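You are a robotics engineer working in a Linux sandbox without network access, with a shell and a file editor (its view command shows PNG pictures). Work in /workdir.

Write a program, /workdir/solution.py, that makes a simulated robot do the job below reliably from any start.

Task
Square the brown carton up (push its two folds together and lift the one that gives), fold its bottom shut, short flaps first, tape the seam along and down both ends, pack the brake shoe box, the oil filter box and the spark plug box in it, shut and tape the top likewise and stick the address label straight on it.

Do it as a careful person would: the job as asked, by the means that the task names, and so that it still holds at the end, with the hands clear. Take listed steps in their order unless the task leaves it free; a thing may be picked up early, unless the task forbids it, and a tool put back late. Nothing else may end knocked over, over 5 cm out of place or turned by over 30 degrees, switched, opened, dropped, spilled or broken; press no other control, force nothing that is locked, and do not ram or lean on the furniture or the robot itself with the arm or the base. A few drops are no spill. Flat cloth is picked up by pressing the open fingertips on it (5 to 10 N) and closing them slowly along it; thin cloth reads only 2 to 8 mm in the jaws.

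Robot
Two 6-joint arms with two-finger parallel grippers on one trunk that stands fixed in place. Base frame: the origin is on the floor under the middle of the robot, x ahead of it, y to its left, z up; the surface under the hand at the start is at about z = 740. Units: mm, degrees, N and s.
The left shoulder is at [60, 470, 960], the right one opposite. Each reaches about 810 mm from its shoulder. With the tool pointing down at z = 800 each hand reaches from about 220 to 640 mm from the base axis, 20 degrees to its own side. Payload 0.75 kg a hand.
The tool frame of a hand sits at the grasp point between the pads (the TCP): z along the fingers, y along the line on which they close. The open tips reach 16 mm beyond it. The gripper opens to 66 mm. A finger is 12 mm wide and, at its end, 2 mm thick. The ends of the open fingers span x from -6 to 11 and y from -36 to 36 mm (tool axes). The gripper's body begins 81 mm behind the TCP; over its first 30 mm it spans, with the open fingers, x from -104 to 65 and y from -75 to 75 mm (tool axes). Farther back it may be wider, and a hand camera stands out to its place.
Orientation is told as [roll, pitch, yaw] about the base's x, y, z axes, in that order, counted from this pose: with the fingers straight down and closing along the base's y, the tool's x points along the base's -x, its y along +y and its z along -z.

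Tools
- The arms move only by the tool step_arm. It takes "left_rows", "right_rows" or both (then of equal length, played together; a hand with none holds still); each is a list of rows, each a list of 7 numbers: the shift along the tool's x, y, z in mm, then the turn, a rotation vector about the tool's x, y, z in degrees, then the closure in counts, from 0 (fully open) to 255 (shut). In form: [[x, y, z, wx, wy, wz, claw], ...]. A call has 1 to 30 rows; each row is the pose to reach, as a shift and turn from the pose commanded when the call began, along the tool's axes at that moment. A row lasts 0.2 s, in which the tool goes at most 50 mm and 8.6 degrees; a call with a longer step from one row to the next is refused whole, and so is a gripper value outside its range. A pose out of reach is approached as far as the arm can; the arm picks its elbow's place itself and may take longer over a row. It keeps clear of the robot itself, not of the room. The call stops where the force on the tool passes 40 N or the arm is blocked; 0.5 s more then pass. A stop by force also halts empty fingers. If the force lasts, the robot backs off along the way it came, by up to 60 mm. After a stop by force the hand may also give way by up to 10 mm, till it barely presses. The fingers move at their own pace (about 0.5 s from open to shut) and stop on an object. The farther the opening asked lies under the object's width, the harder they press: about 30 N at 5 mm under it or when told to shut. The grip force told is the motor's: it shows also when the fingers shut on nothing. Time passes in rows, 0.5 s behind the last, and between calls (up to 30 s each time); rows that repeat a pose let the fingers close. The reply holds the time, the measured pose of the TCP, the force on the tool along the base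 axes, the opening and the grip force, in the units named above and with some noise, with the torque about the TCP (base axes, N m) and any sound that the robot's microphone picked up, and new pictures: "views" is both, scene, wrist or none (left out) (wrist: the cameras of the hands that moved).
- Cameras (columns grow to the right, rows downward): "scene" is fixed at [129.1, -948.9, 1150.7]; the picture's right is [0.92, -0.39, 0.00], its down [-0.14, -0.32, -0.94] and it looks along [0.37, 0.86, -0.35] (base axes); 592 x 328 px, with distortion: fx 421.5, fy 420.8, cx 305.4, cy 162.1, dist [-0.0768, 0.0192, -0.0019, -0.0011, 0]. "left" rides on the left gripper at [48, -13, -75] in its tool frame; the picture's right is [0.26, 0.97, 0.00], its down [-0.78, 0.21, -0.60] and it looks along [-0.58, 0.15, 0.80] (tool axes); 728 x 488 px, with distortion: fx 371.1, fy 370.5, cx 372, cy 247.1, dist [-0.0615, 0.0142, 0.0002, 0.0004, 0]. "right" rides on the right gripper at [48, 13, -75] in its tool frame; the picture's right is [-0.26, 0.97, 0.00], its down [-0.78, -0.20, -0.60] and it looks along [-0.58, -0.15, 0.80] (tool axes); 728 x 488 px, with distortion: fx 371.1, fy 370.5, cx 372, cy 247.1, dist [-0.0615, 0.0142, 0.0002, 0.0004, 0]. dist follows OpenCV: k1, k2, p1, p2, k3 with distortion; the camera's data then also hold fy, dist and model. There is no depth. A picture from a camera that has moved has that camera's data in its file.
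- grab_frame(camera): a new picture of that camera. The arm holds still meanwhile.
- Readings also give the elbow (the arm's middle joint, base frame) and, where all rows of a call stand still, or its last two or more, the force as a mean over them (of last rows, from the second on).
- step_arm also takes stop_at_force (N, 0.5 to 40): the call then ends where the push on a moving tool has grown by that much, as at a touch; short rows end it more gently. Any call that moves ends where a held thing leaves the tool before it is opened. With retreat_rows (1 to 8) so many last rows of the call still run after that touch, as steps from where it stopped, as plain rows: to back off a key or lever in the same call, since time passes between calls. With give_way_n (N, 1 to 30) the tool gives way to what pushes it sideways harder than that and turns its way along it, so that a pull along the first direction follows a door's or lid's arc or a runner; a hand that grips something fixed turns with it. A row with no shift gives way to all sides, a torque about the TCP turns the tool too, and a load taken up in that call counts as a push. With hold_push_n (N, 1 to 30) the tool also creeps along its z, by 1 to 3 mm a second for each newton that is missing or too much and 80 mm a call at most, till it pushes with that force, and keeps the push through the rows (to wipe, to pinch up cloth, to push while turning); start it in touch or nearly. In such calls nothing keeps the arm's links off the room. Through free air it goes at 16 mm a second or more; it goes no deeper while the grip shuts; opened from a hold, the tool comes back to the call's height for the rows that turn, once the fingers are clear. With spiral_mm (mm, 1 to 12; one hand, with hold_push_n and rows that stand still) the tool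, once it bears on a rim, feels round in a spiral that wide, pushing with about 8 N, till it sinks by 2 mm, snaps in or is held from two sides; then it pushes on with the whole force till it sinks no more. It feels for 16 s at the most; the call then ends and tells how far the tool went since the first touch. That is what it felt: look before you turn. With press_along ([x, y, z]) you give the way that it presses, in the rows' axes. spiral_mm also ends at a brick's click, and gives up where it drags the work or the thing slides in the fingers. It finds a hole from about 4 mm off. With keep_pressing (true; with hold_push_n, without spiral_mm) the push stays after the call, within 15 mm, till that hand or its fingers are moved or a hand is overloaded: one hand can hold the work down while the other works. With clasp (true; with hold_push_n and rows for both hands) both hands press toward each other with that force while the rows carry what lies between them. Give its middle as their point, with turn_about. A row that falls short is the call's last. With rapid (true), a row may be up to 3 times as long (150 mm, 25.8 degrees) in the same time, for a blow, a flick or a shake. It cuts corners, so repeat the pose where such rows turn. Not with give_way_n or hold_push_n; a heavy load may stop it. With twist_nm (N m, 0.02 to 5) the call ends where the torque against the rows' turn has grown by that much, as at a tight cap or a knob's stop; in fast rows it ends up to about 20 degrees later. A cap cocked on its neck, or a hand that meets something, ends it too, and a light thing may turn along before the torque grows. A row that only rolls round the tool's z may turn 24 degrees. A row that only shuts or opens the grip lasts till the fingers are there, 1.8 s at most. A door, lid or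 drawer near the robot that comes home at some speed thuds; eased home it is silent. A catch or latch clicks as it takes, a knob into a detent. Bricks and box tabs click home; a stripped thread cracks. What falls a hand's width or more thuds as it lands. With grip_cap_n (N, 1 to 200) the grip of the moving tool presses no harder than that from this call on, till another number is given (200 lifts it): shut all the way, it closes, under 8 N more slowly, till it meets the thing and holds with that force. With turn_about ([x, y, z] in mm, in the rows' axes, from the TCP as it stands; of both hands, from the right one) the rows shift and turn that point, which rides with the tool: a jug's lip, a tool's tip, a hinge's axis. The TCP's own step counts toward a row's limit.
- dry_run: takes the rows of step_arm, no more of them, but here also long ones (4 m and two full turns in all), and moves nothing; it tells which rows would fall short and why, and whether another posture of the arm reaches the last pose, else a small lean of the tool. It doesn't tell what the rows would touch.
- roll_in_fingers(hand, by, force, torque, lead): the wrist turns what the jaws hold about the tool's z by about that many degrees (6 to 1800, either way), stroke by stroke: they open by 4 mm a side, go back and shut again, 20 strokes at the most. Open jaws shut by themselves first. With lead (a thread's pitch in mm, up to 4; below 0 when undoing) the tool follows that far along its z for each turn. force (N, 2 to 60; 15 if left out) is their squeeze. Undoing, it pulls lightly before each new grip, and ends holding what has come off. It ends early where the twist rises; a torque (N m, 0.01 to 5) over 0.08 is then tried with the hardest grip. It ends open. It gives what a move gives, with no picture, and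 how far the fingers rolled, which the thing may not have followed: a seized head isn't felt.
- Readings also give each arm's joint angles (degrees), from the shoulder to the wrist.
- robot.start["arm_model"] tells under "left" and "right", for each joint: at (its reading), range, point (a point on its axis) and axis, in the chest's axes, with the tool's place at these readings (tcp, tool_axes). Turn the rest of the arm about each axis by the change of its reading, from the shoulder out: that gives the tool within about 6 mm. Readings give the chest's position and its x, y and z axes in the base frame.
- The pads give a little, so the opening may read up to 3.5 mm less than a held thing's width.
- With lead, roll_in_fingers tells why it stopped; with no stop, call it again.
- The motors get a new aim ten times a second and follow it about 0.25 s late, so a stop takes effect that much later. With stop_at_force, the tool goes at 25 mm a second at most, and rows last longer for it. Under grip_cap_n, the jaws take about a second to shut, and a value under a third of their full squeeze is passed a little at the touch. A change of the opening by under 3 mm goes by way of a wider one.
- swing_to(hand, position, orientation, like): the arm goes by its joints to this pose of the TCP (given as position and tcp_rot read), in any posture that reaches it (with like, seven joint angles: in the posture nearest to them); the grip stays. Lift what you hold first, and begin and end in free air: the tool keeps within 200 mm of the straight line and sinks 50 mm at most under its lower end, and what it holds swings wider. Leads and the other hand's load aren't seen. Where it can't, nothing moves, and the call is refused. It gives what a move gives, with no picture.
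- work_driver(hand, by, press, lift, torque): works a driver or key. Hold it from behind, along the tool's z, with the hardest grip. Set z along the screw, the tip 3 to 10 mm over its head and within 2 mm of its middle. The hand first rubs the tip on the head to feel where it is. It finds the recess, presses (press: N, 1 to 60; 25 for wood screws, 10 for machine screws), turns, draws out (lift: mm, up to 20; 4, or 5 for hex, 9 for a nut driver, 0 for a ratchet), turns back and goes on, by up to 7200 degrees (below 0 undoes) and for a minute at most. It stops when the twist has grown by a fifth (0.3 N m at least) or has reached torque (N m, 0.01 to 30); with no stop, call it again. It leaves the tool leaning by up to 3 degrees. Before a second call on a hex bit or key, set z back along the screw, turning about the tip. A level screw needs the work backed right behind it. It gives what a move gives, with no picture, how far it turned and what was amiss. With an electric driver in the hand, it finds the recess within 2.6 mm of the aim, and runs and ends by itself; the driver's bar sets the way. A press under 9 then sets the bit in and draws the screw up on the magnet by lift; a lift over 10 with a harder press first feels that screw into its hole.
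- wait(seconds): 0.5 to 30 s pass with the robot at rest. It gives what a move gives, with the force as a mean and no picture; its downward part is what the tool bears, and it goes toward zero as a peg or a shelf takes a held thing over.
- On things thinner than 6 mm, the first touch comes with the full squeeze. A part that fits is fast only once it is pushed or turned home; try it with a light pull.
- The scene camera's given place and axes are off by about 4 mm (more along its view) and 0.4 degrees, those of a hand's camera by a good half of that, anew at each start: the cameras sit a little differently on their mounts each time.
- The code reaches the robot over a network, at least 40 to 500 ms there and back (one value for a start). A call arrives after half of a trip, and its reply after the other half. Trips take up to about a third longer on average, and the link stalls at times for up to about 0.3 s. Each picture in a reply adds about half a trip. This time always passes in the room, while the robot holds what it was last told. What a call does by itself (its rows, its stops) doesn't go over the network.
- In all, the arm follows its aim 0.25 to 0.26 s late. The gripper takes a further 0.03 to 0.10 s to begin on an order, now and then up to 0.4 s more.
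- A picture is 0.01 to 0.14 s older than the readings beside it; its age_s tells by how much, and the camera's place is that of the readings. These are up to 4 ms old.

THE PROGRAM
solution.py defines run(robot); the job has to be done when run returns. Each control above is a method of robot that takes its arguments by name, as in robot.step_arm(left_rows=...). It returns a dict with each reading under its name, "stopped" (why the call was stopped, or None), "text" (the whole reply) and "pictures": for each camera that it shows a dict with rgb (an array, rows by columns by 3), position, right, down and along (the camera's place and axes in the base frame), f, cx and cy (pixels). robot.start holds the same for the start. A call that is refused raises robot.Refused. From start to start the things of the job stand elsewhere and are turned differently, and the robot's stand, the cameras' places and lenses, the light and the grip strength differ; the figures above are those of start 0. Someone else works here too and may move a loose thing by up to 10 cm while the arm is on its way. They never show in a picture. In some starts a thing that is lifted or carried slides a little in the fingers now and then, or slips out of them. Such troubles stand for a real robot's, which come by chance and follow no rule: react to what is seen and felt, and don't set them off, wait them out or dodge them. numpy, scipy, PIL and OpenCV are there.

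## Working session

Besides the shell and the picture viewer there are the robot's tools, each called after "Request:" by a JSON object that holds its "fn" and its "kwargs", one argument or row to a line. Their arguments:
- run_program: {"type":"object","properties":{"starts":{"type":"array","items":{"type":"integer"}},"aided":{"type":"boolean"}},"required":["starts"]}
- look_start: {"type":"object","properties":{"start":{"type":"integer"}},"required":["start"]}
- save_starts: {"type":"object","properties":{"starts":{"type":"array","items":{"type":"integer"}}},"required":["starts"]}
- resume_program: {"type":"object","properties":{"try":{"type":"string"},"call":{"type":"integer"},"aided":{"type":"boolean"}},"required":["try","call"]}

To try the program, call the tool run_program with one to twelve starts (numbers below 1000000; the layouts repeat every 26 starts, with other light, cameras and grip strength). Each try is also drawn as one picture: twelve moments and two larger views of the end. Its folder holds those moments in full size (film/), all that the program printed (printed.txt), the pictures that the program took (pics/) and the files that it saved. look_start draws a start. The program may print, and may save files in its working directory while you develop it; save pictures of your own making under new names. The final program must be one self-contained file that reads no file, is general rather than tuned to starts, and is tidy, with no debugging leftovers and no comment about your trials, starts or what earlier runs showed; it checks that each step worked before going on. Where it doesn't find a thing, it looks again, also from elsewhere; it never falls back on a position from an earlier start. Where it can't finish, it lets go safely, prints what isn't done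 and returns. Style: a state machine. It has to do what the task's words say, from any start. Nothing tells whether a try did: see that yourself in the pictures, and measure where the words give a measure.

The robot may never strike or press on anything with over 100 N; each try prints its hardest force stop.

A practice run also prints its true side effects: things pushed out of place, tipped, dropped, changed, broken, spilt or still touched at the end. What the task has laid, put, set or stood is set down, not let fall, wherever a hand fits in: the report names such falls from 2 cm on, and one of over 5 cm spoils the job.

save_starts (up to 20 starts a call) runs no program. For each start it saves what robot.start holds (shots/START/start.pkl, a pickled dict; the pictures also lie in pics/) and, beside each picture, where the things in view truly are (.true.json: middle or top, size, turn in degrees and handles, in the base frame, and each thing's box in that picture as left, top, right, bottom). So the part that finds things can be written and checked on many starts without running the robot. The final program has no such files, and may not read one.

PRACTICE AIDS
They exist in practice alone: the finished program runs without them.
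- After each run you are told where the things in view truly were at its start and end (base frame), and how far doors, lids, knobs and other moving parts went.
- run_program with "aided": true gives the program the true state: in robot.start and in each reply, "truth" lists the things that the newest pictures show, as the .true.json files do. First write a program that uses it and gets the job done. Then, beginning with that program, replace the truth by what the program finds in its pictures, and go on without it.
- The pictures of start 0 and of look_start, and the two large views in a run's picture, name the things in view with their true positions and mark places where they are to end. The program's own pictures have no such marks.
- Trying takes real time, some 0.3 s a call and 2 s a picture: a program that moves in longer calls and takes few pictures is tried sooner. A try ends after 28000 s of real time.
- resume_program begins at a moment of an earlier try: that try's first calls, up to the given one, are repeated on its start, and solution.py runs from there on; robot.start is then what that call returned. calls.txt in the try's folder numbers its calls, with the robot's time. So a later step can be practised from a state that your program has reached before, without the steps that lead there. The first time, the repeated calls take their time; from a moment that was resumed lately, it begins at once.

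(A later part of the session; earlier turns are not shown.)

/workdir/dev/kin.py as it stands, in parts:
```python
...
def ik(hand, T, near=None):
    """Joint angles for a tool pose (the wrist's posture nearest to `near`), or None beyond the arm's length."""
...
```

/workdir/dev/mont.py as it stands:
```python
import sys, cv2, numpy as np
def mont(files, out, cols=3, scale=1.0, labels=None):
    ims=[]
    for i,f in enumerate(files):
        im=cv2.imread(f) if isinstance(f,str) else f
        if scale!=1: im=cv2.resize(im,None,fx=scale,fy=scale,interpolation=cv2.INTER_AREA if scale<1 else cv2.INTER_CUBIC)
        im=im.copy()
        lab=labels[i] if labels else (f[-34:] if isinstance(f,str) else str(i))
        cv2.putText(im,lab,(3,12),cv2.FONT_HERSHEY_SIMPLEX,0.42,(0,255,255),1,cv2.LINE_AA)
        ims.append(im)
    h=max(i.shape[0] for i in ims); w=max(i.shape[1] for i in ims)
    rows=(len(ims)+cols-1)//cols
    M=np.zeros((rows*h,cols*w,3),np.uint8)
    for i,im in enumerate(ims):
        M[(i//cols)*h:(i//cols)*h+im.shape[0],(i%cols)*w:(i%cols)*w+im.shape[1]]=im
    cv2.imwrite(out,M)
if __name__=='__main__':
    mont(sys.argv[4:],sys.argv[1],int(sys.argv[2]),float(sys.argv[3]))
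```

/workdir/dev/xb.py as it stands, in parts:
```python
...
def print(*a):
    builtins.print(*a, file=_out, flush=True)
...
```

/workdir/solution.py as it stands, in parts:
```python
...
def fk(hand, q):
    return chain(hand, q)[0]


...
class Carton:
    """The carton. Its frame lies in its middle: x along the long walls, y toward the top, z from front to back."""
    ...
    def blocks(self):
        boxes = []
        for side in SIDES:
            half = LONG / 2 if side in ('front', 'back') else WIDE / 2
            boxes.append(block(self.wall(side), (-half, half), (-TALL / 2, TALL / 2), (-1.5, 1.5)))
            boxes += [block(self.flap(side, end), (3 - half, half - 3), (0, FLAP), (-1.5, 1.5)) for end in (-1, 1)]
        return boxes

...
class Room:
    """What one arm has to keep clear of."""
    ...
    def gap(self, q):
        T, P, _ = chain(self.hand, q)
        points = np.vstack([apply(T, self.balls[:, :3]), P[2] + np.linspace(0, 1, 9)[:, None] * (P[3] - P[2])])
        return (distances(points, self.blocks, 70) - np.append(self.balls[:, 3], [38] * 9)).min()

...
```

```bash
cd /workdir/dev; cat geo.py xb.py xg.py e_a.py
```

```text
def block(T, xs, ys, zs):
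    """A box given by its extents in the frame T: its centre's pose and half sizes."""
    lo, hi = np.array([xs, ys, zs], float).T
    return T @ pose((lo + hi) / 2), (hi - lo) / 2


HAND_PARTS = [((-38, 25), (-75, 75), (-104, -78)), ((25, 63), (-25, 25), (-97, -73)),
              ((-115, -38), (-25, 25), (-145, -98)), ((-35, 35), (-35, 35), (-230, -104))]
FINGER_ALONG, FINGER_THICK = [0, 15, 35, 55, 75, 93], [2, 7, 14, 24, 28, 28]


def balls(part):
    """A box as balls (x, y, z, radius) that fill it, and its corners."""
    lo, hi = np.array(part, float).T
    r = (hi - lo).min() / 2
    axes = [np.linspace(a + r, b - r, 1 + math.ceil((b - a - 2 * r) / (1.5 * r))) for a, b in zip(lo, hi)]
    inside = [(*p, r) for p in itertools.product(*axes)]
    return inside + [(*p, 3) for p in itertools.product(*zip(lo + 3, hi - 3))]


def hand_balls(width, skip):
    """The hand as balls, without the last `skip` mm of the fingertips."""
    found = [ball for part in HAND_PARTS for ball in balls(part)]
    for along in (1, 7, 14, 22, 32, 44, 58, 75):
        if along > skip:
            r, s = np.interp(along, FINGER_ALONG, FINGER_THICK) / 2, along / 73
            found += [(x, side * (width / 2 + 0.087 * along + r), 15 - along, r) for side in (-1, 1)
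                      for x in np.linspace(r - 1.5 - 26.5 * s, 8.5 + 21.5 * s - r, 2 if along < 20 else 3)]
    return np.array(found)


def hand_blocks(T, width):
    fingers = [((-14, 18), (-width / 2 - 14, width / 2 + 14), (-20, 15)),
               ((-28, 30), (-width / 2 - 28, width / 2 + 28), (-78, -20))]
    return [block(T, *part) for part in HAND_PARTS + fingers]


def link_blocks(hand, q):
    _, P, _ = chain(hand, q)
    return [block(pose(a, aim(b - a, np.cross(b - a, EZ + 0.01))), (-r, r), (-r, r), (-20, np.linalg.norm(b - a) + 20))
            for a, b, r in ((P[1], P[2], 42), (P[2], P[3], 36))]


def distances(points, blocks, within):
    """Distance of each point to the table or the nearest box, as far as it is under `within`."""
    flat = points.reshape(-1, 3)
    lo, hi = flat.min(0) - within, flat.max(0) + within
    least = np.minimum(flat[:, 2] - TABLE, within)
    for T, half in blocks:
        span = np.abs(T[:3, :3]) @ half
        if (T[:3, 3] + span > lo).all() and (T[:3, 3] - span < hi).all():
            d = np.abs((flat - T[:3, 3]) @ T[:3, :3]) - half
            out = np.maximum(d, 0)
            deep = np.minimum(np.maximum(np.maximum(d[:, 0], d[:, 1]), d[:, 2]), 0)
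            least = np.minimum(least, np.sqrt(np.einsum('ij,ij->i', out, out)) + deep)
    return least.reshape(points.shape[:-1])


LONG, WIDE, TALL, FLAP = 220.0, 150.0, 101.0, 76.0
SIDES = ('front', 'right', 'back', 'left')
ROBOT_STAND = block(np.eye(4), (-400, 175), (-700, 700), (700, 853))


class Carton:
    """The carton. Its frame lies in its middle: x along the long walls, y toward the top, z from front to back."""

    def __init__(self, T, shear=2.0, flaps=None):
        self.T, self.shear = T, shear
        self.flaps = {(side, end): 0.0 for side in SIDES for end in (-1, 1)}
        self.flaps.update(flaps or {})

    def but(self, T=None, shear=None, flaps=None):
        return Carton(self.T if T is None else T, self.shear if shear is None else shear, {**self.flaps, **(flaps or {})})

    def wall(self, side):
        """Frame in the middle of a wall's card: y toward the top, z outward."""
        u = ry(-self.shear) @ EX
        at, out = (-WIDE / 2 * u, -EZ) if side in ('front', 'back') else (LONG / 2 * EX, np.cross(EY, u))
        sign = 1 if side in ('front', 'right') else -1
        return self.T @ pose(sign * (at + 2 * out), aim(sign * out, EY))

    def flap(self, side, end, angle=None):
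        """Frame on a flap's crease: y toward its free edge, z outward."""
        angle = self.flaps[side, end] if angle is None else angle
        crease = 50.8 if side in ('front', 'back') else 46.8
        return self.wall(side) @ pose((0, end * crease, 0), rz(90 - 90 * end) @ rx(-angle))

    def blocks(self):
        boxes = []
        for side in SIDES:
            half = LONG / 2 if side in ('front', 'back') else WIDE / 2
            boxes.append(block(self.wall(side), (-half, half), (-TALL / 2, TALL / 2), (-1.5, 1.5)))
            boxes += [block(self.flap(side, end), (3 - half, half - 3), (0, FLAP), (-1.5, 1.5)) for end in (-1, 1)]
        return boxes

    @staticmethod
    def lying(front, shear, flaps=None):
        """The carton on its front wall, from the frame under that wall's middle."""
        return Carton(front @ pose(3.5 * EZ + WIDE / 2 * ry(-shear) @ EX), shear, flaps)


class Room:
    """What one arm has to keep clear of."""

    def __init__(self, hand, blocks, width=66.0, skip=0.0):
        self.hand, self.blocks = hand, list(blocks) + [ROBOT_STAND]
        self.balls = hand_balls(width, skip)

    def gap(self, q):
        T, P, _ = chain(self.hand, q)
        points = np.vstack([apply(T, self.balls[:, :3]), P[2] + np.linspace(0, 1, 9)[:, None] * (P[3] - P[2])])
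        return (distances(points, self.blocks, 70) - np.append(self.balls[:, 3], [38] * 9)).min()

    def way(self, start, goal, offset, margin=18.0):
        """A clear path of joint angles, by two random trees that grow toward each other."""
        scale = vec(8, 8, 6, 3, 3.5, 1.5)
        ends = [(q, self.gap(q) - 2) for q in (start, goal)]

        def free(a, b):
            n = int(np.linalg.norm((b - a) * scale) / 14) + 1
            for k in np.argsort(np.arange(1, n + 1) * 0.618 % 1) + 1:
                q = a + (b - a) * k / n
                need = min([margin] + [gap + 0.12 * np.linalg.norm((q - end) * scale) for end, gap in ends])
                if slack(q - offset) < 0.6 or self.gap(q) < need:
                    return False
            return True

        def tidy(path):
            for _ in range(25):
                if len(path) > 2:
                    i, j = sorted(rng.choice(len(path), 2, replace=False))
                    if j > i + 1 and free(path[i], path[j]):
                        path = path[:i + 1] + path[j:]
            return path

        rng = np.random.default_rng(0)
        if free(start, goal):
            return [goal]
        trees = [[(start, None)], [(goal, None)]]
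        for k in range(900):
            grown, other = trees[k % 2], trees[1 - k % 2]
            mix = start + rng.uniform(-0.1, 1.1) * (goal - start)
            aimed = mix + vec(0, -12, 0, 0, 0, 0) + rng.normal(0, 1, 6) * vec(12, 14, 16, 15, 15, 15) * (0.5 + k / 200)
            node = min(grown, key=lambda n: np.linalg.norm((n[0] - aimed) * scale))
            q = node[0] + (aimed - node[0]) * min(1, 110 / np.linalg.norm((aimed - node[0]) * scale))
            if not free(node[0], q):
                continue
            grown.append((q, node))
            near = min(other, key=lambda n: np.linalg.norm((n[0] - q) * scale))
            if free(q, near[0]):
                halves = [[], []]
                for half, n in zip(halves, (grown[-1], near)):
                    while n is not None:
                        half.append(n[0])
                        n = n[1]
                return tidy(halves[k % 2][::-1] + halves[1 - k % 2])[1:]
        return None
import pickle, time, builtins, traceback
np.set_printoptions(suppress=True, precision=1, linewidth=220)
_out = open('out.txt', 'w')
def print(*a):
    builtins.print(*a, file=_out, flush=True)
DRY = False
CAL11 = dict(left=([-.31,-.06,.46,1.11,.28,2.14],[1.27,-1.16,-.7,-.22,-.1,-.1]), right=([1.24,.93,-.37,-3.44,-.1,-3.34],[1.56,.9,4.06,-.2,.14,.06]))
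CK = None
class Proxy:
    def __init__(s, robot, body): s.r, s.b, s.start, s.Refused = robot, body, robot.start, robot.Refused
    def __getattr__(s, name):
        def call(**k):
            s.b.snap(); return getattr(s.r, name)(**k)
        return call
class XB(Body):
    def snap(s):
        s.states[s.calls] = pickle.dumps(dict(arms={h: s.arm[h].__dict__ for h in HANDS}, truth=s.truth, now=s.now, calls=s.calls, v=s.v,
            K=getattr(s, 'K', Carton(np.eye(4))).__dict__, last={k: v for k, v in s.last.items() if k not in ('pictures', 'arm_model')}))
    def wait(s, t): s.note(s.robot.wait(seconds=t))
    def __init__(s, robot, cal=CAL11):
        s.states = {}; s.v = {}; robot = Proxy(robot, s)
        s.watch = ['brown carton']; s.truth = {}; s.now = {}; s.views = []; s.calls = 0; s.log = []
        super().__init__(robot)
        for h, (o, m) in (cal or {}).items():
            s.arm[h].offset = vec(*o); s.arm[h].mount = pose(m[:3], expm(m[3:])); s.arm[h].adopt()
        s.note(robot.start); s.calls = 0
        if CK:
            import base64, zlib
            c = pickle.loads(zlib.decompress(base64.b64decode(CK)))
            for h in HANDS: s.arm[h].__dict__.update(c['arms'][h])
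            s.truth, s.now, s.calls, s.v = c['truth'], c['now'], c['calls'], c['v']; s.K = Carton(np.eye(4)); s.K.__dict__.update(c['K'])
    def note(s, r):
        s.calls += 1
        if r.get('pictures'):
            s.now = {t['name'].replace('brown carton ', ''): t for t in r.get('truth', [])}
            s.truth.update(s.now)
        if r.get('stopped'): print('STOPPED', r['stopped'])
        for l in (r.get('text') or '').split('\n'):
            if l and not l.startswith(('t:', 'left', 'right', 'chest', 'stopped', 'picture', 'taken', 'stops so')) and s.calls > 1: print('TXT', l[:200])
        return super().note(r)
    def show(s, tag='', hs=HANDS):
        t = f"#{s.calls} {tag} t={s.last['t']:.0f}"
        for h in HANDS:
            a = s.arm[h]; s.log.append((h, ik(h, a.sent, a.q_read), a.q_read, a.force, np.array(s.last[h + '_wrist_torque']), a.weight(a.q_read)))
        for h in hs:
            a = s.arm[h]; A = a.actual
            t += f" | {h[0]} {A[:3,3].round()} e{A[:3,3]-a.goal[:3,3]} {logm(A[:3,:3]@a.goal[:3,:3].T)} F{a.force.round()} w{a.width}"
        print(t.replace('. ', ' ').replace('.]', ']').replace('  ', ' ').replace('  ', ' '))
    def angles(s):
        ang = ' '.join(f"{k[0]}{k.split()[1][0].upper()}={t['now']:.0f}" for k, t in sorted(s.now.items()) if 'now' in t and (abs(t['now']) > 1.5 and k != 'back wall'))
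        line = ang + ''.join(f" {k.split()[-1]}{[round(a) for a in t['centre']]} y{t['yaw']:.0f} t{t['tilt']}" for k, t in s.now.items() if k in s.watch)
        if line != getattr(s, 'line', ''): print('    ', line)
        s.line = line
    def look(s, camera='scene'):
        v = super().look(camera); v.truth = dict(s.now); v.call = s.calls; v.arms = {h: (s.arm[h].actual, s.arm[h].width) for h in HANDS}
        s.views.append(dict(v.__dict__)); s.angles(); return v
    def save(s):
        s.snap(); pickle.dump(s.states, open('states.pkl', 'wb'))
        pickle.dump(s.views, open('views.pkl', 'wb')); pickle.dump(s.log, open('log.pkl', 'wb'))
    def sync(s):
        for h in HANDS: s.swing(h, s.arm[h].goal)
    def carton(s):
        '''the model fitted to the truth of the parts in the last picture'''
        N = s.now; fl = {}; shear = getattr(s, 'K', Carton(np.eye(4))).shear
        old = getattr(s, 'K', None)
        if old: fl = dict(old.flaps)
        for k, t in N.items():
            w = k.split()
            if w[-1] == 'flap': fl[w[0], 1 if w[1] == 'top' else -1] = t['now']
            if w[-1] == 'wall': shear = 180 - t['now'] if w[0] == 'back' else t['now']
        K = Carton(np.eye(4), shear, fl); A, B = [], []
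        for k, t in N.items():
            w = k.split()
            if k == 'brown carton': A.append(K.wall('front')[:3, 3]); B.append(t['centre'])
            if w[-1] == 'wall': A.append(K.wall(w[0])[:3, 3]); B.append(t['centre'])
            if w[-1] == 'flap':
                F = K.flap(w[0], 1 if w[1] == 'top' else -1); A += [F[:3, 3], apply(F, (0, 38, 0))]; B += [t['pivot'], t['centre']]
        A, B = np.array(A), np.array(B, float)
        R = Rot.align_vectors(B - B.mean(0), A - A.mean(0))[0].as_matrix()
        K.T = pose(B.mean(0) - R @ A.mean(0), R); s.K = K
        res = np.abs(apply(K.T, A) - B).max()
        print('     K', K.T[:3, 3], 'X', (K.T[:3, 0] * 100).round(), 'Y', (K.T[:3, 1] * 100).round(), f'res {res:.1f}')
        return K
    def things(s):
        out = []
        for k, t in s.truth.items():
            if 'size' in t and 'centre' in t and k not in ('brown carton', 'address label', 'red tape gun'):
                out.append((pose(t['centre'], rz(t['yaw'])), np.array(t['size']) / 2))
        G = pose([464, -426, 740], rz(10))
        out += [block(G, (-153, -22), (-30, -9), (0, 44)), block(G, (-22, 94), (-46, 62), (0, 58)), block(G, (94, 154), (-62, -15), (0, 54))]
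        return out + [block(np.eye(4), (733, 926), (-310, 110), (740, 1005))]
def run(robot):
    b = XB(robot)
    try: exp(b)
    except Exception: print(traceback.format_exc())
    b.save()
def tip(p, z, y, off=(0,0,14)):
    R = aim(z, y); return pose(vec(*p) - R @ vec(*off), R)
def camat(b, h, pos, target, right, up=14):
    z = unit(vec(*target) - vec(*pos)); x = unit(vec(*right) - z*(z@vec(*right)))
    C = pose(pos, np.column_stack([x, np.cross(z, x), z]) @ rx(-up))
    return C @ inv(CAMERA[h])
def glide(b, h, T, q=None):
    a = b.arm[h]
    if q is None:
        q = ik(h, T, a.q)
        if slack(q) < 2: q = ik(h, T)
    n = max(1, int(np.abs(q - a.q).max() / 3))
    return b.move(**{h: [fk(h, a.q + (q - a.q) * (k + 1) / n) for k in range(n)]})

ROLLER = vec(142, -50, 29)
def gunpose(at, d, lean, n=EZ):
    """roller centre at `at`, travel direction d, handle leaning forward by lean"""
    x = -unit(n); y = -unit(d)
    return pose(at, np.column_stack([x, y, np.cross(x, y)]) @ rz(lean)) @ pose(-ROLLER)
def gunhold(b, g=None, look=True):
    """tool pose in gun frame, from truth"""
    if look: b.look()
    t = b.now['red tape gun']; A = inv(b.right.actual)
    c, h = apply(A, t['centre']), apply(A, t['handles'][0])
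    d = unit(c - h); beta = math.degrees(math.atan2(d[2], -d[0])); play = math.degrees(math.asin(d[1])) - 10.3
    G = (ry(-beta) @ DOWN).T @ rz(play); G = pose(c - G @ vec(0, 0, 29), G)
    H = inv(G); rol = apply(b.right.actual @ G, ROLLER)
    s = f'     gun beta {beta:.0f} play {play:.1f} tcp {H[:3, 3]}'
    if 'K' in b.__dict__: s += f' roller in K {apply(inv(b.K.T), rol)}'
    print(s)
    return H
def pickgun(b, G, g=-105, tilt=28):
    T = G @ pose([g, -19.5, 29], DOWN)
    b.move(right=pose([0,0,110]) @ T, grips=dict(right=60))
    b.move(right=T, speed=15); b.settle('right')
    b.grasp(right=SHUT); b.show('shut', ['right']); print(b.last['right_grasp_force'])
    b.right.load = (0.25, vec(0, 0, 0))
    b.move(right=G @ pose([g + 60, -19.5, 355 + g], ry(-tilt * .7) @ DOWN), speed=10)
    b.right.load = (0.46, vec(0, 0, 110))
    b.move(right=G @ pose([g + 80, -19.5, 435 + g], ry(-tilt) @ DOWN), speed=10); b.show('lifted', ['right'])
    return gunhold(b, g)
def peek(b, pos, target, right, h='left', more=[]):
    T = camat(b, h, pos, target, right)
    b.travel(h, T, b.things() + b.K.blocks() + more, grip=OPEN); b.look(h)
def put_tip(b, h, p, n, f, toward=None, more=[], spread=60):
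    K = b.K; W = b.things() + K.blocks() + more; dz = vec(0, 0, DZ[h]); toward = -n if toward is None else toward
    cost, P, q = choose(b.arm[h], [pointing(p + dz + 25 * n, W, toward, spread, touch=False), pointing(p + dz + n, W, toward, spread)])
    b.travel(h, P[0], W, q=q, grip=SHUT); b.settle(h); b.move(**{h: P[1]}, speed=5)
    if f: b.move(press={h: -f * n})
    return P
def lift_tip(b, h, P):
    b.move(press={h: 0 * EX}); b.move(**{h: P[0]}, speed=8)
def exp(b):
    K = b.carton(); H = b.v['H']
    X = K.T[:3, 0]; top = K.T[2, 3] + 52.3; c = K.T[:3, 3]; N = np.cross(EZ, X)
    def at(x, z, lean): return pose([0, 0, DZ['right']]) @ gunpose(vec(*(K.T[:3, 3] + x * X)[:2], top + z), X, lean) @ H
    def rep(t): b.show(t, ['right']); b.look(); return gunhold(b, look=False)
    P = put_tip(b, 'left', c - 112 * X - 50 * N - 10 * EZ, -X, 0)
    X = -X; T0 = b.right.goal; T1 = at(-170, -20, -25)
    q0 = b.right.q; q1 = ik('right', T1, vec(0, -20, 100, 0, 90, -100)); print(q0, q1)
    b.move(right=at(-190, 60, 0) @ pose([0, 0, 0], rz(0)) if 0 else [fk('right', q0 + (q1 - q0) * s + vec(0, -10, -15, 0, 0, 0) * math.sin(math.pi * s)) for s in np.linspace(0, 1, 20)[1:]])
    b.move(right=at(-150, -45, -25), speed=6); b.settle('right'); H = rep('before'); b.v['H'] = H
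    b.move(right=at(-125, -42, -25), speed=4); rep('touch')
    for x, z in ((-110, -38), (-90, -33), (-90, -15), (-90, 3), (-110, 3), (-150, 3)):
        b.move(right=at(x, z, -25), speed=4); rep(f'{x} {z}')
    b.carton(); lift_tip(b, 'left', P); X = -X
    peek(b, c + 150 * X - 200 * N + 110 * EZ, c + 110 * X + 20 * EZ, X)
```

```bash
cd /workdir/dev; cat xs.py xc.py xf.py; cat mk.sh o.sh zoom.py ck.py dry.py; ls ../; ls ../tries 2>/dev/null | tail -5
```

```text
DZ = dict(left=0, right=-2.9)
def cframe(b):
    b.look(); t = b.truth['brown carton']
    return pose([t['centre'][0], t['centre'][1], 740], rz(t['yaw']))
def gaps(b, W=None):
    W = b.things() if W is None else W
    print('     gaps', [round(Room(h, W, b.arm[h].width, 30).gap(b.arm[h].q)) for h in HANDS])
def square(b, C, top=118, yl=-22):
    def L(t, x, z, y=yl): return C @ tip([x, y, z], ry(-t) @ -EZ, EY, (-1.5, 0, 15))
    def Rr(t, x, z, y=-4): return C @ tip([x, y, z - 2.9], ry(t) @ -EZ, -EY, (-1.5, 0, 15))
    def arc(th, rho=150, s=0):
        f = vec(110, 0, 3.5) + ry(-th) @ vec(rho, 0, -(150 - rho) / 4)
        return Rr(min(32 + th * .4, 58), f[0] - s, f[2])
    def larc(th, rho, t):
        f = vec(-110, 0, 3.5) + ry(-th) @ vec(rho, 0, 3.5)
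        return L(t, f[0], f[2], -12)
    W = b.things() + Carton.lying(C, 2).blocks()
    b.travel('left', L(25, -122, 30), W, grip=70); b.travel('right', Rr(32, 272, 30), W)
    b.move(left=L(25, -118, 4.5), right=Rr(32, 268, 8.7), speed=5); b.settle(*HANDS, within=0.6); b.show('down')
    s = 16
    b.move(left=L(25, -110 + s, 4.5, yl - 6), right=Rr(32, 260 - s, 8.7, -8), speed=4); b.show('squeeze')
    b.move(right=[Rr(32, 260 - s - up * up / 300, 8.7 + up, -8) for up in (20, 45)], speed=4); b.show('up'); b.look()
    b.move(left=[L(25, -100, 4.5), L(35, -105, 5), L(43, -109, 5)], right=[arc(30, 150, 10), arc(42, 148, 5), arc(54, 142, 2)], speed=6, turn=3); b.show('54'); b.look()
    b.move(left=L(43, -113, 5), right=[arc(th, 140) for th in np.linspace(60, 86, 6)], speed=8); b.show('86'); b.look()
    b.move(left=[L(43, -121, 8), L(52, -121, 58, -12), larc(88, 55, 52)], speed=8); b.show('left up'); b.look()
    for a in ((92, 98, 104), (108, 113, top)):
        b.move(left=[larc(th, 55, 52) for th in a], right=[arc(th, 140) for th in a], speed=6); b.show(f'{a[-1]}'); b.look(); gaps(b)
    a = np.linspace(top, 88, 6)
    b.move(left=[pose(-C[:3, 0] * (top - th) * 0.9) @ larc(th, 55, 52) for th in a], right=[pose(C[:3, 0] * (top - th) * 0.5) @ arc(th, 140) for th in a], speed=6); b.show('back'); b.look()
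    b.wait(5); b.look(); b.carton()

def clasp(T, hand, ang, tilt, gap=0.0, y=0.0, cam=1):
    n = EX if hand == 'left' else -EX
    w = rx(ang) @ EZ; a = math.radians(tilt)
    z = n * math.cos(a) - w * math.sin(a); x = -cam * (w * math.cos(a) + n * math.sin(a))
    R = np.column_stack([x, np.cross(z, x), z])
    return pose([0, 0, DZ[hand]]) @ T @ pose(-n * (113.5 + gap + 5 * abs(math.sin(a))) + y * EY - R @ vec(3.5, 0, 15), R)
def carry(T0, T1, n=12, over=14, ext=(127, 127)):
    out = []
    for s in np.linspace(0, 1, n + 1):
        T = blend(T0, T1, s)
        low = 78 * abs(T[2, 2]) + (ext[0] if T[2, 1] > 0 else ext[1]) * abs(T[2, 1])
        T[2, 3] = TABLE + low + over
        out.append(T)
    return out
def turn_over(b, K, T1, tilts, force=6, ang=0, cam=dict(left=1, right=1), ext=(127, 127), grip=OPEN):
    W = b.things() + K.blocks()
    for h in HANDS: b.travel(h, clasp(K.T, h, ang, tilts[h][0], 22, cam=cam[h]), W, grip=grip)
    b.move(**{h: clasp(K.T, h, ang, tilts[h][0], 6, cam=cam[h]) for h in HANDS}, speed=8); b.settle(*HANDS); gaps(b)
    b.move(**{h: clasp(K.T, h, ang, tilts[h][0], 0, cam=cam[h]) for h in HANDS}, speed=3)
    b.move(press=dict(left=force * K.T[:3, 0], right=-force * K.T[:3, 0]), least=4); b.show('clasp'); b.look()
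    P = carry(K.T, T1, ext=ext); n = len(P) - 1
    def at(h, T, s, gap=0): return clasp(T, h, ang, tilts[h][0] + s * (tilts[h][1] - tilts[h][0]), gap, cam=cam[h])
    for i, j in ((0, 1), (1, 7), (7, 13)):
        X = P[j - 1][:3, 0]
        b.move(**{h: [at(h, P[k], k / n) for k in range(i, j)] for h in HANDS}, press=dict(left=force * X, right=-force * X), speed=10, turn=4); b.show(f'carry {j}'); b.look(); b.carton()
    b.move(**{h: at(h, pose([0, 0, 2]) @ T1, 1) for h in HANDS}, speed=4); b.show('down'); b.look(); b.carton()
    b.move(press=dict(left=0 * EX, right=0 * EX), least=3)
    b.move(**{h: at(h, pose([0, 0, 2]) @ T1, 1, 25) for h in HANDS}, speed=5); b.show('free'); b.look()
    return b.carton()

def others(b, h):
    o = b.arm[HANDS[h == 'left']]
    return hand_blocks(o.goal, o.width) + link_blocks(o.hand, o.q)
def without(K, side, end):
    B = K.blocks(); i = SIDES.index(side) * 3 + 1 + (end > 0)
    return B[:i] + B[i + 1:]
def foldkeys(b, h, K, side, mate, end, top, r=55, x=0, extra=None):
    W = b.things(); a0 = max(K.flaps[side, end], K.flaps[mate, end], 0)
    keys = []; dz = vec(0, 0, DZ[h]); extra = extra or [[]] * 20
    def pt(a, r, off): return apply(K.flap(side, end, a), (x, r, 1.5 + off)) + dz
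    def toward(a): return -unit(K.flap(side, end, a)[:3, 2] * 0.5 + EZ * 0.6)
    def Ka(a): return K.but(flaps={(side, end): a, (mate, end): a})
    keys.append(pointing(pt(a0, r, 20), W + K.blocks() + extra[0], toward(a0), 60, touch=False))
    for a in np.linspace(a0, top, 2 + int((top - a0) / 20)):
        rr = r if a <= 90 else r - (a - 90) / 6
        keys.append(pointing(pt(a, rr, 1), W + extra[len(keys)] + (Ka(a).blocks() if a == top else without(Ka(a), side, end)), toward(a), 60))
    p = pt(top, rr, 1); p[2] = K.T[2, 3] + (50 + 25 if top > 100 else 50 + 60)
    keys.append(pointing(p, W + extra[len(keys)] + Ka(top * .66).blocks(), toward(top), 60))
    return keys
def fold(b, sides, end, top, r=55, xs=(0, 0), leave=True):
    b.look(); K = b.carton(); t0 = time.time(); P = {}; Q = {}; extra = None
    for h, side, mate, x in zip(HANDS, sides, sides[::-1], xs):
        cost, P[h], Q[h] = choose(b.arm[h], foldkeys(b, h, K, side, mate, end, top, r, x, extra))
        extra = [hand_blocks(T, 0) for T in P[h]]
        print('plan', side, round(cost, 1), f'{time.time() - t0:.1f}s', [(T[:3, 2] * 10).round() for T in P[h][::2]])
    for h in HANDS: b.travel(h, P[h][0], b.things() + K.blocks(), q=Q[h], grip=SHUT)
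    b.settle(*HANDS); n = len(P['left'])
    for i, j in ((1, 3), (3, 5), (5, n - 1)):
        if j > i: b.move(**{h: P[h][i:j] for h in HANDS}, speed=6, turn=4); b.show(f'fold {j}'); b.look()
    b.carton()
    if leave: b.move(**{h: P[h][-1] for h in HANDS}, speed=10); b.look()
def leaning(R, about_x=(0,), about_y=(0,), about_z=(0,)):
    return np.array([R @ rx(a) @ ry(b) @ rz(c) for a in about_x for b in about_y for c in about_z])
def shortkeys(b, h, K, side, end, r=54):
    W = b.things(); out = K.wall(side)[:3, 2]; dz = vec(0, 0, DZ[h]); keys = []; push = []
    R = np.concatenate([leaning(aim(-EZ, s * out), s * np.arange(0, 25, 6), range(-24, 25, 6)) for s in (1, -1)])
    inner = np.where(R[:, :, 1] @ out > 0, -1, 1)
    def key(p, width, blocks, upright=0, **k):
        k['cost'] = np.tile(upright * (R[:, :, 2] @ out / 0.2) ** 2, 3)
        point = np.column_stack([3.5 + 0 * inner, inner * (width / 2 + 1), 14 + 0 * inner])
        return Key(np.concatenate([poses_at(p + dz + x * K.wall(side)[:3, 0], R, point) for x in (-12, 0, 12)]), W + blocks, width=width, **k)
    def Ka(a):
        B = K.but(flaps={('left', end): a, ('right', end): a}).blocks(); i = SIDES.index(side) * 3 + 1 + (end > 0)
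        return B[:i] + B[i + 1:]
    keys.append(key(apply(K.flap(side, end, 0), (0, r, 22)), 66, K.blocks(), touch=False)); push.append(0 * EX)
    for a in (0, 15, 35, 55, 75, 95):
        F = K.flap(side, end, a)
        keys.append(key(apply(F, (0, r, 2.5)), 66, Ka(a))); push.append(-F[:3, 2] * (3.5 if a else 0))
    H = K.flap(side, end, 0)
    keys.append(key(apply(H, (0, -34, -52)), 66, Ka(125), 2)); push.append(-2 * EZ)
    keys.append(key(apply(H, (0, -36, -16)), 17, [], 4)); push.append(-2 * EZ)
    return keys, push
def shortflaps(b, end):
    b.look(); K = b.carton(); P = {}; Q = {}; F = {}; t0 = time.time()
    for h in HANDS:
        keys, F[h] = shortkeys(b, h, K, h, end)
        keys[-1].blocks = b.things() + [B for i, B in enumerate(K.blocks()) if i // 3 in (0, 2)]
        cost, P[h], Q[h] = choose(b.arm[h], keys)
        print('plan', h, round(cost, 1), f'{time.time() - t0:.1f}s', [(T[:3, 2] * 10).round() for T in P[h][::2]], [len(k.options(h, b.arm[h].offset)[0]) for k in keys])
    for h in HANDS: b.travel(h, P[h][0], b.things() + K.blocks(), q=Q[h], grip=OPEN)
    b.settle(*HANDS)
    for i, j in ((1, 4), (4, 7), (7, 8)):
        b.move(**{h: P[h][i:j] for h in HANDS}, press={h: F[h][i:j] for h in HANDS}, speed=7, turn=4); b.show(f'fold {j}'); b.look()
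    b.move(**{h: P[h][8] for h in HANDS}, grips={h: opening(17) for h in HANDS}, speed=7, hold=2); b.show('pinch'); b.look(); b.carton()
    b.move(**{h: P[h][7] for h in HANDS}, grips={h: OPEN for h in HANDS}, speed=7, press={h: 0 * EX for h in HANDS})
    b.move(**{h: [P[h][6], pose([0, 0, 25]) @ P[h][6]] for h in HANDS}, speed=10); b.look(); b.carton()
def longflaps(b, end, xl=10, xr=-35, r=60, f=4.5):
    b.look(); K = b.carton(); W = b.things(); P = {}; Q = {}; F = {}; extra = [[]] * 20
    A = (0, 15, 35, 55, 72, 90)
    for h, side, x in (('left', 'front', xl), ('right', 'back', xr)):
        dz = vec(0, 0, DZ[h]); keys = []; F[h] = [0 * EX]
        x = x * (K.flap(side, end)[:3, 0] @ K.T[:3, 0])
        def pt(a, r, off): return apply(K.flap(side, end, a), (x, r, 1.5 + off)) + dz
        def toward(a): return -unit(K.flap(side, end, a)[:3, 2] * 0.5 + EZ * 0.5 + K.wall(side)[:3, 2] * 0.3)
        def Ka(a): return K.but(flaps={('front', end): a, ('back', end): a})
        keys.append(pointing(pt(0, r, 20), W + K.blocks() + extra[0], toward(0), 60, touch=False))
        for a in A:
            keys.append(pointing(pt(a, r, 1), W + extra[len(keys)] + (Ka(a).blocks() if a == 90 else without(Ka(a), side, end)), toward(a), 60))
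            F[h].append(-K.flap(side, end, a)[:3, 2] * (f if a else 0))
        if h == 'left':
            keys.append(pointing(pt(90, 77 + 12, 1), W + Ka(90).blocks(), toward(90), 60))
        cost, P[h], Q[h] = choose(b.arm[h], keys)
        extra = [hand_blocks(T, 0) for T in P[h]]
        print('plan', side, round(cost, 1), [(T[:3, 2] * 10).round() for T in P[h][::2]])
    for h in HANDS: b.travel(h, P[h][0], W + K.blocks(), q=Q[h], grip=SHUT)
    b.settle(*HANDS)
    for i, j in ((1, 3), (3, 5), (5, 7)):
        b.move(**{h: P[h][i:j] for h in HANDS}, press={h: F[h][i:j] for h in HANDS}, speed=6, turn=4); b.show(f'fold {j}'); b.look()
    K = b.carton()
    b.move(left=P['left'][7], press=dict(left=-5 * EZ), speed=4); b.show('slide'); b.look(); b.carton()
    b.move(right=pose([0, 0, 60]) @ b.right.goal, press=dict(right=0 * EX), speed=8); b.show('off'); b.look(); b.carton()
#!/bin/bash
cd /workdir/dev; cat kin.py vis.py geo.py pln.py mot.py xb.py "$@" > ../solution.py; python3 -m py_compile ../solution.py
#!/bin/bash
# print the last run's log, and montage of its pictures: o.sh [cols scale first last]
cd /workdir; R=$(ls -d runs/* | tail -1); date +%T; echo $R; grep -v '^ *$' $R/out.txt | cut -c1-260
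python3 - "$@" <<'P'
exec(open('/workdir/dev/tools.py').read())
a=sys.argv[1:]; V=views()
if len(a)>2: V=[V[int(i)] for i in a[2:] if int(i)<len(V)]
ims=[cv2.resize(v.rgb[...,::-1],(728,int(728*v.h/v.w)),interpolation=cv2.INTER_CUBIC) for v in V]
if V: mont(ims,'/workdir/view/a.png',int(a[0]) if a else 3,float(a[1]) if a else 0.8,[f'#{v.call} {v.camera}' for v in V])
P
# zoom.py x y z half scale idx... : crops of the last run's pictures round a point -> view/b.png
exec(open('/workdir/dev/tools.py').read())
a=sys.argv[1:]; V=views(); p=vec(*map(float,a[:3])); h=int(a[3]); s=float(a[4]); ims=[]; n=[]
for v in ([V[int(i)] for i in a[5:]] or V):
    u=v.project(p); x=int(np.clip(u[0],h,v.w-h)); y=int(np.clip(u[1],h,v.h-h))
    ims.append(cv2.resize(v.rgb[y-h:y+h,x-h:x+h,::-1],None,fx=s,fy=s,interpolation=cv2.INTER_CUBIC)); n.append(str(v.call))
mont(ims,'/workdir/view/b.png',min(len(ims),max(1,int(1900/(2*h*s)))),1.0,n)
# ck.py RUN CALL -> ck_state.py
import sys, pickle, glob, base64, zlib
d = glob.glob(f'/workdir/runs/{int(sys.argv[1]):03d}_*')[0]
st = pickle.load(open(d + '/states.pkl', 'rb'))[int(sys.argv[2])]
open('/workdir/dev/ck_state.py', 'w').write('\nCK = %r\n' % base64.b64encode(zlib.compress(st)))
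print(d)
# kinematic dry run of an experiment build: dry.py [start]
import sys, os, pickle
src = open('/workdir/solution.py').read()
os.makedirs('/tmp/dry', exist_ok=True); os.chdir('/tmp/dry')
exec(src)
class Fake:
    class Refused(Exception): pass
    def __init__(s, n):
        s.start = pickle.load(open(f'/workdir/shots/{n}/start.pkl', 'rb'))
        import json
        tr = []
        for c in ('scene', 'left', 'right'):
            d = json.load(open(f'/workdir/shots/{n}/pics/000_{c}.true.json')); tr += d if isinstance(d, list) else d['things']
        s.start['truth'] = tr
        if CK:
            import base64, zlib
            c = pickle.loads(zlib.decompress(base64.b64decode(CK))); s.start.update(c['last']); s.start['truth'] = list(c['now'].values())
        s.T = {h: read_pose(h, s.start) for h in HANDS}; s.q = {h: joints(h, s.start) for h in HANDS}; s.t = 0; s.w = dict(left=66, right=66)
        if CK: s.T = {h: c['arms'][h]['sent'] for h in HANDS}
    def reply(s, pics=False):
        r = dict(s.start); r['t'] = s.t; r['stopped'] = None; r['text'] = ''
        if not pics: r['pictures'] = {}
        for h in HANDS:
            r[h + '_position'] = s.T[h][:3, 3]; r[h + '_tcp_rot'] = to_rpy(s.T[h][:3, :3]); r[h + '_gripper_width'] = s.w[h]
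            r[h + '_joint angles'] = np.insert(s.q[h] * SIGN[h], 2, 0)
        return r
    def step_arm(s, left_rows=None, right_rows=None, **o):
        for h, rows in (('left', left_rows), ('right', right_rows)):
            if rows:
                T0 = s.T[h]
                for r in rows:
                    s.T[h] = T0 @ pose(r[:3], expm(r[3:6])); q = ik(h, s.T[h], s.q[h]); s.q[h] = s.q[h] if q is None else q
                s.w[h] = 66 * (1 - rows[-1][6] / 255)
        s.t += 0.2 * len(left_rows or right_rows) + 1
        return s.reply()
    def swing_to(s, hand, position, orientation, like):
        s.T[hand] = pose(position, from_rpy(orientation)); s.q[hand] = np.delete(like, 2) * SIGN[hand]; return s.reply()
    def grab_frame(s, camera): return s.reply(True)
    def wait(s, seconds): return s.reply()
def gunhold(b, g=0, look=0): return pose([-95, -19.5, 29], ry(-92) @ DOWN)
DRY = True
run(Fake(int(sys.argv[1]) if len(sys.argv) > 1 else 11))
t = open('out.txt').read()
builtins.print('DRY: ' + (('FAIL ' + (['']+[l for l in t.split('\n') if l.startswith('#')])[-1][:30] + '\n' + '\n'.join(t.strip().split('\n')[-4:])) if 'Traceback' in t else 'ok'))
__pycache__
dev
pics
runs
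shots
solution.py
start0
view
```

```bash
cd /workdir/runs; ls | tail -4; ls 042*; cat 041*/out.txt | cut -c1-250; echo; cat 042*/out.txt | cut -c1-250 | head -20; tail -22 042*/calls.txt | cut -c1-200
```

```text
039_start11
040_start11
041_start11
042_start11
calls.txt
film
film.png
log.pkl
out.txt
pics
printed.txt
solution.py
states.pkl
views.pkl
     bB=90 fB=88 fT=2 lB=90 rB=90 rW=89 carton[384, -56, 866] y-126 t90

     K [ 445.3 -101.9  866.2] X [-59. -81.   0.] Y [  -0.   -0. -100.] res 0.7
STOPPED stopped in row 2 (left hand): the force on the tool passed its limit at 53 N (the readings are from after the stop); the commanded pose is now the measured one
[-38.4 -27.2 111.7  52.  105.3   2.6] [  31.7  -39.8  120.3   -0.3   74.1 -110.1]
#184 before t=328 | r [ 272 -330 1073] e[-0.8 0.7 0.1] [-0.1 0.2 0.3] F[ 0 2 -2] w21.8
     bB=89 fB=90 fT=-4 lB=90 rB=90 rW=89 carton[424, -17, 866] y-129 t90
     gun beta 107 play 0.1 tcp [-103.9  -22.8   15.1] roller in K [171.4  -9.6  90.8]
#186 touch t=331 | r [ 308 -315 1085] e[1.1 0.2 0 ] [0.1 0.2 0.3] F[-6 1 -8] w21.8
     gun beta 106 play 0.2 tcp [-104.5  -20.5   14.7] roller in K [122.7  -7.7  -3.4]
#188 -110 -38 t=333 | r [ 317 -305 1088] e[ 0.9 -1.9 -1.5] [-0.3 0.1 -0.2] F[-6 -3 -8] w21.8
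     gun beta 107 play 1.0 tcp [-104.4  -20.3   14.8] roller in K [112.7  -8.    1.4]
#190 -90 -33 t=336 | r [ 329 -288 1094] e[ 2 -1.1 -0.5] [-0.3 -0 -0.3] F[-6 -3 -8] w21.8
     gun beta 106 play 1.0 tcp [-104.4  -20.2   14.9] roller in K [ 91.3 -14.    2. ]
#192 -90 -15 t=338 | r [ 329 -288 1111] e[ 1.4 -1 -1.2] [-0.4 0 -0.1] F[-6 -3 -9] w21.8
     gun beta 107 play 0.1 tcp [-103.6  -21.2   15.1] roller in K [ 89.8 -33.5   2. ]
#194 -90 3 t=340 | r [ 330 -287 1128] e[ 2 -0.7 -2 ] [-0.3 -0.1 -0.3] F[ -6 -3 -10] w21.8
     gun beta 107 play 0.2 tcp [-104.1  -20.6   15. ] roller in K [ 88.4 -50.5   2.4]
#196 -110 3 t=342 | r [ 316 -302 1129] e[ 0.6 0.6 -1.6] [0.3 0.3 0.1] F[ 8 3 -0] w21.8
     gun beta 107 play -0.0 tcp [-104.5  -21.4   14.5] roller in K [107.1 -51.4  -1.7]
#198 -150 3 t=345 | r [ 293 -334 1130] e[ 1.3 1.4 -0.3] [0.1 0.1 0.5] F[ 6 2 -1] w21.8
     gun beta 107 play -0.1 tcp [-104.9  -21.1   14.2] roller in K [145.7 -52.3  -2.5]
183 327.0 s step_arm
184 328.0 s step_arm
185 328.3 s grab_frame
186 331.2 s step_arm
187 331.4 s grab_frame
188 333.1 s step_arm
189 333.4 s grab_frame
190 335.5 s step_arm
191 335.7 s grab_frame
192 337.8 s step_arm
193 338.1 s grab_frame
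194 340.0 s step_arm
195 340.3 s grab_frame
196 342.2 s step_arm
197 342.5 s grab_frame
198 345.4 s step_arm
199 345.6 s grab_frame
200 346.7 s step_arm
201 348.1 s step_arm
202 353.5 s step_arm
203 358.0 s step_arm
204 358.3 s grab_frame
```

```bash
cd /workdir; cat > /tmp/a.py <<'E'
exec(open('/workdir/dev/tools.py').read())
import pickle,glob
exec(open('/workdir/dev/geo.py').read())
for run,rng in ((41,range(166,176)),(42,range(175,184))):
    st=pickle.load(open(glob.glob(f'runs/{run:03d}_*')[0]+'/states.pkl','rb'))
    for k in rng:
        if k not in st: continue
        c=pickle.loads(st[k]); a=c['arms']['left']
        qs=ik('left',a['sent'],a['q_read'])
        print(run,k,'read',a['read'][:3,3].round(),'sent',a['sent'][:3,3].round(),'qread',a['q_read'].round(1),'qsent',qs.round(1), a['force'])
E
python3 /tmp/a.py; python3 - <<'E'
import pickle
s=pickle.load(open('/workdir/shots/11/start.pkl','rb'))
for j in s['arm_model']['left']['joints'] if 'joints' in s['arm_model']['left'] else s['arm_model']['left'].items(): print(j)
E
```

```text
41 172 read [431. -81. 960.] sent [433. -80. 971.] qread [-53.3  35.7  70.  -21.   25.9 120. ] qsent [-53.1  34.9  69.9 -21.7  25.9 120.5] [ 5.5 -9.9 -1.2]
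41 173 read [431. -80. 961.] sent [433. -80. 971.] qread [-53.3  35.6  70.1 -20.8  25.9 119.7] qsent [-53.1  34.9  69.9 -21.7  25.9 120.5] [ 6.2 -8.3 -2.1]
41 174 read [ 274. -168.  939.] sent [ 269. -167.  936.] qread [-87.9  65.1  40.9  92.2  72.5  95.4] qsent [-88.4  64.6  42.3  92.   72.6  94.3] [0.8 8.  2.8]
41 175 read [ 274. -168.  939.] sent [ 269. -167.  936.] qread [-87.9  65.1  40.9  92.2  72.5  95.4] qsent [-88.4  64.6  42.3  92.   72.6  94.3] [0.8 8.  2.8]
42 175 read [ 274. -168.  939.] sent [ 269. -167.  936.] qread [-87.9  65.1  40.9  92.2  72.5  95.4] qsent [-88.4  64.6  42.3  92.   72.6  94.3] [0.8 8.  2.8]
42 176 read [383. -25. 965.] sent [381. -25. 976.] qread [-57.1  40.6  47.5   0.7  77.2  86.9] qsent [-57.   39.5  47.6   0.1  77.4  86.8] [ 5.7 -9.  -0.1]
42 177 read [515.  50. 935.] sent [495.  47. 876.] qread [-24.7  53.7  56.8 -79.5  76.8  73.4] qsent [-26.2  57.3  58.9 -76.2  76.   73.8] [-8.1  8.5 25.9]
42 178 read [515.  50. 936.] sent [515.  50. 936.] qread [-24.7  53.6  57.1 -80.1  76.7  73.7] qsent [-24.7  53.6  57.1 -80.1  76.7  73.7] [-0.2 -0.4  0.9]
42 179 read [518.  48. 935.] sent [481.  28. 874.] qread [-24.9  52.7  58.6 -80.1  74.4  73.1] qsent [-28.6  56.5  60.6 -76.7  73.4  73.2] [-7.  12.5 26.4]
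42 180 read [518.  48. 935.] sent [481.  28. 874.] qread [-25.   52.7  58.6 -80.1  74.3  73.1] qsent [-28.6  56.5  60.6 -76.7  73.4  73.2] [-3.3 10.6 27.2]
42 181 read [518.  47. 934.] sent [481.  28. 874.] qread [-25.   52.8  58.4 -80.1  74.3  73.1] qsent [-28.6  56.5  60.6 -76.7  73.4  73.2] [-2.7 10.9 26.8]
42 182 read [518.  47. 934.] sent [481.  28. 874.] qread [-25.   52.9  58.3 -80.1  74.3  73.1] qsent [-28.6  56.5  60.6 -76.7  73.4  73.2] [-1.3  9.8 27.5]
42 183 read [518.  47. 934.] sent [481.  28. 874.] qread [-25.   52.9  58.3 -80.1  74.3  73.1] qsent [-28.6  56.5  60.6 -76.7  73.4  73.2] [-1.7  9.8 27.3]
('at', [24.91, 7.67, 0.0, 80.99, -0.05, 92.64, 24.76])
('range', [[-175.0, 175.0], [-104.0, 70.0], [0.0, 0.0], [2.0, 178.0], [-175.0, 175.0], [-105.0, 126.0], [-175.0, 175.0]])
('point', [[60.0, 470.0, -48.0], [60.0, 470.0, 0.0], [60.0, 470.0, 0.0], [149.8, 428.3, 289.4], [331.2, 344.1, 294.1], [421.8, 302.0, 296.4], [419.7, 303.0, 191.7]])
('axis', [[0.0, 0.0, -1.0], [0.4212, 0.907, 0.0], [0.0, 0.0, 0.0], [0.4212, 0.907, 0.0], [-0.9067, 0.4211, -0.0235], [0.4212, 0.907, 0.0009], [0.02, -0.0103, 0.9997]])
('slides', [False, False, False, False, False, False, False])
('tcp', [417.9, 304.0, 96.7])
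('tool_axes', [[-0.9998, 0.0016, 0.0193], [0.0018, 0.9999, 0.0102], [-0.0192, 0.0103, -0.9998]])
```

```bash
cd /workdir; cat > /tmp/a.py <<'E'
import os,pickle,glob
os.chdir('/tmp/dry')
src=open('/workdir/runs/042_start11/solution.py').read()
exec(src)
st=pickle.load(open('/workdir/runs/042_start11/states.pkl','rb'))
c=pickle.loads(st[175]); K=Carton(np.eye(4)); K.__dict__.update(c['K'])
builtins.print(K.flaps,K.shear)
for k in (175,176,177,178):
    a=pickle.loads(st[k])['arms']['left']
    for nm,q in (('goal',a['q']),('act',a['q_read']+a['offset'])):
        builtins.print(k,nm,q.round(),fk('left',q)[:3,3].round(),fk('left',q)[:3,2].round(2),Room('left',K.blocks(),a['width']).gap(q), a['width'])
E
python3 /tmp/a.py; grep -n "" runs/042_start11/calls.txt | sed -n 174,181p | cut -c1-200; cat runs/042_start11/printed.txt | head
```

```text
{('front', -1): 88.4, ('front', 1): 2.1, ('right', -1): 89.7, ('right', 1): -0.0, ('back', -1): 89.5, ('back', 1): 0.8, ('left', -1): 89.7, ('left', 1): 0.0} 89.2
175 goal [-88.  66.  43.  92.  73.  97.] [ 268. -166.  923.] [ 1.  -0.3 -0.1] -35.12222591292243 66.0
175 act [-88.  65.  41.  93.  73.  98.] [ 270. -169.  941.] [ 1.  -0.3 -0. ] -21.764616833452465 66.0
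176 goal [-58.  42.  48.   1.  78.  89.] [379. -23. 947.] [ 0.1 -0.2 -1. ] 21.13553570511119 0.0
176 act [-57.  41.  48.   2.  77.  89.] [382. -23. 963.] [ 0.2 -0.2 -1. ] 32.0 0.0
177 goal [-26.  58.  59. -74.  76.  76.] [492.  49. 863.] [-0.3 -0.9 -0.3] 20.769812748411777 0.0
177 act [-25.  54.  57. -78.  77.  76.] [510.  50. 930.] [-0.3 -0.9 -0.3] 32.0 0.0
178 goal [-25.  54.  57. -79.  77.  76.] [512.  49. 932.] [-0.3 -0.9 -0.2] 32.0 0.0
178 act [-25.  54.  58. -79.  77.  76.] [510.  49. 931.] [-0.3 -0.9 -0.3] 32.0 0.0
174:174 299.8 s step_arm
175:175 300.3 s grab_frame
176:176 305.4 s step_arm
177:177 309.6 s step_arm
178:178 310.8 s step_arm
179:179 314.8 s step_arm
180:180 319.5 s step_arm
181:181 324.0 s step_arm
```

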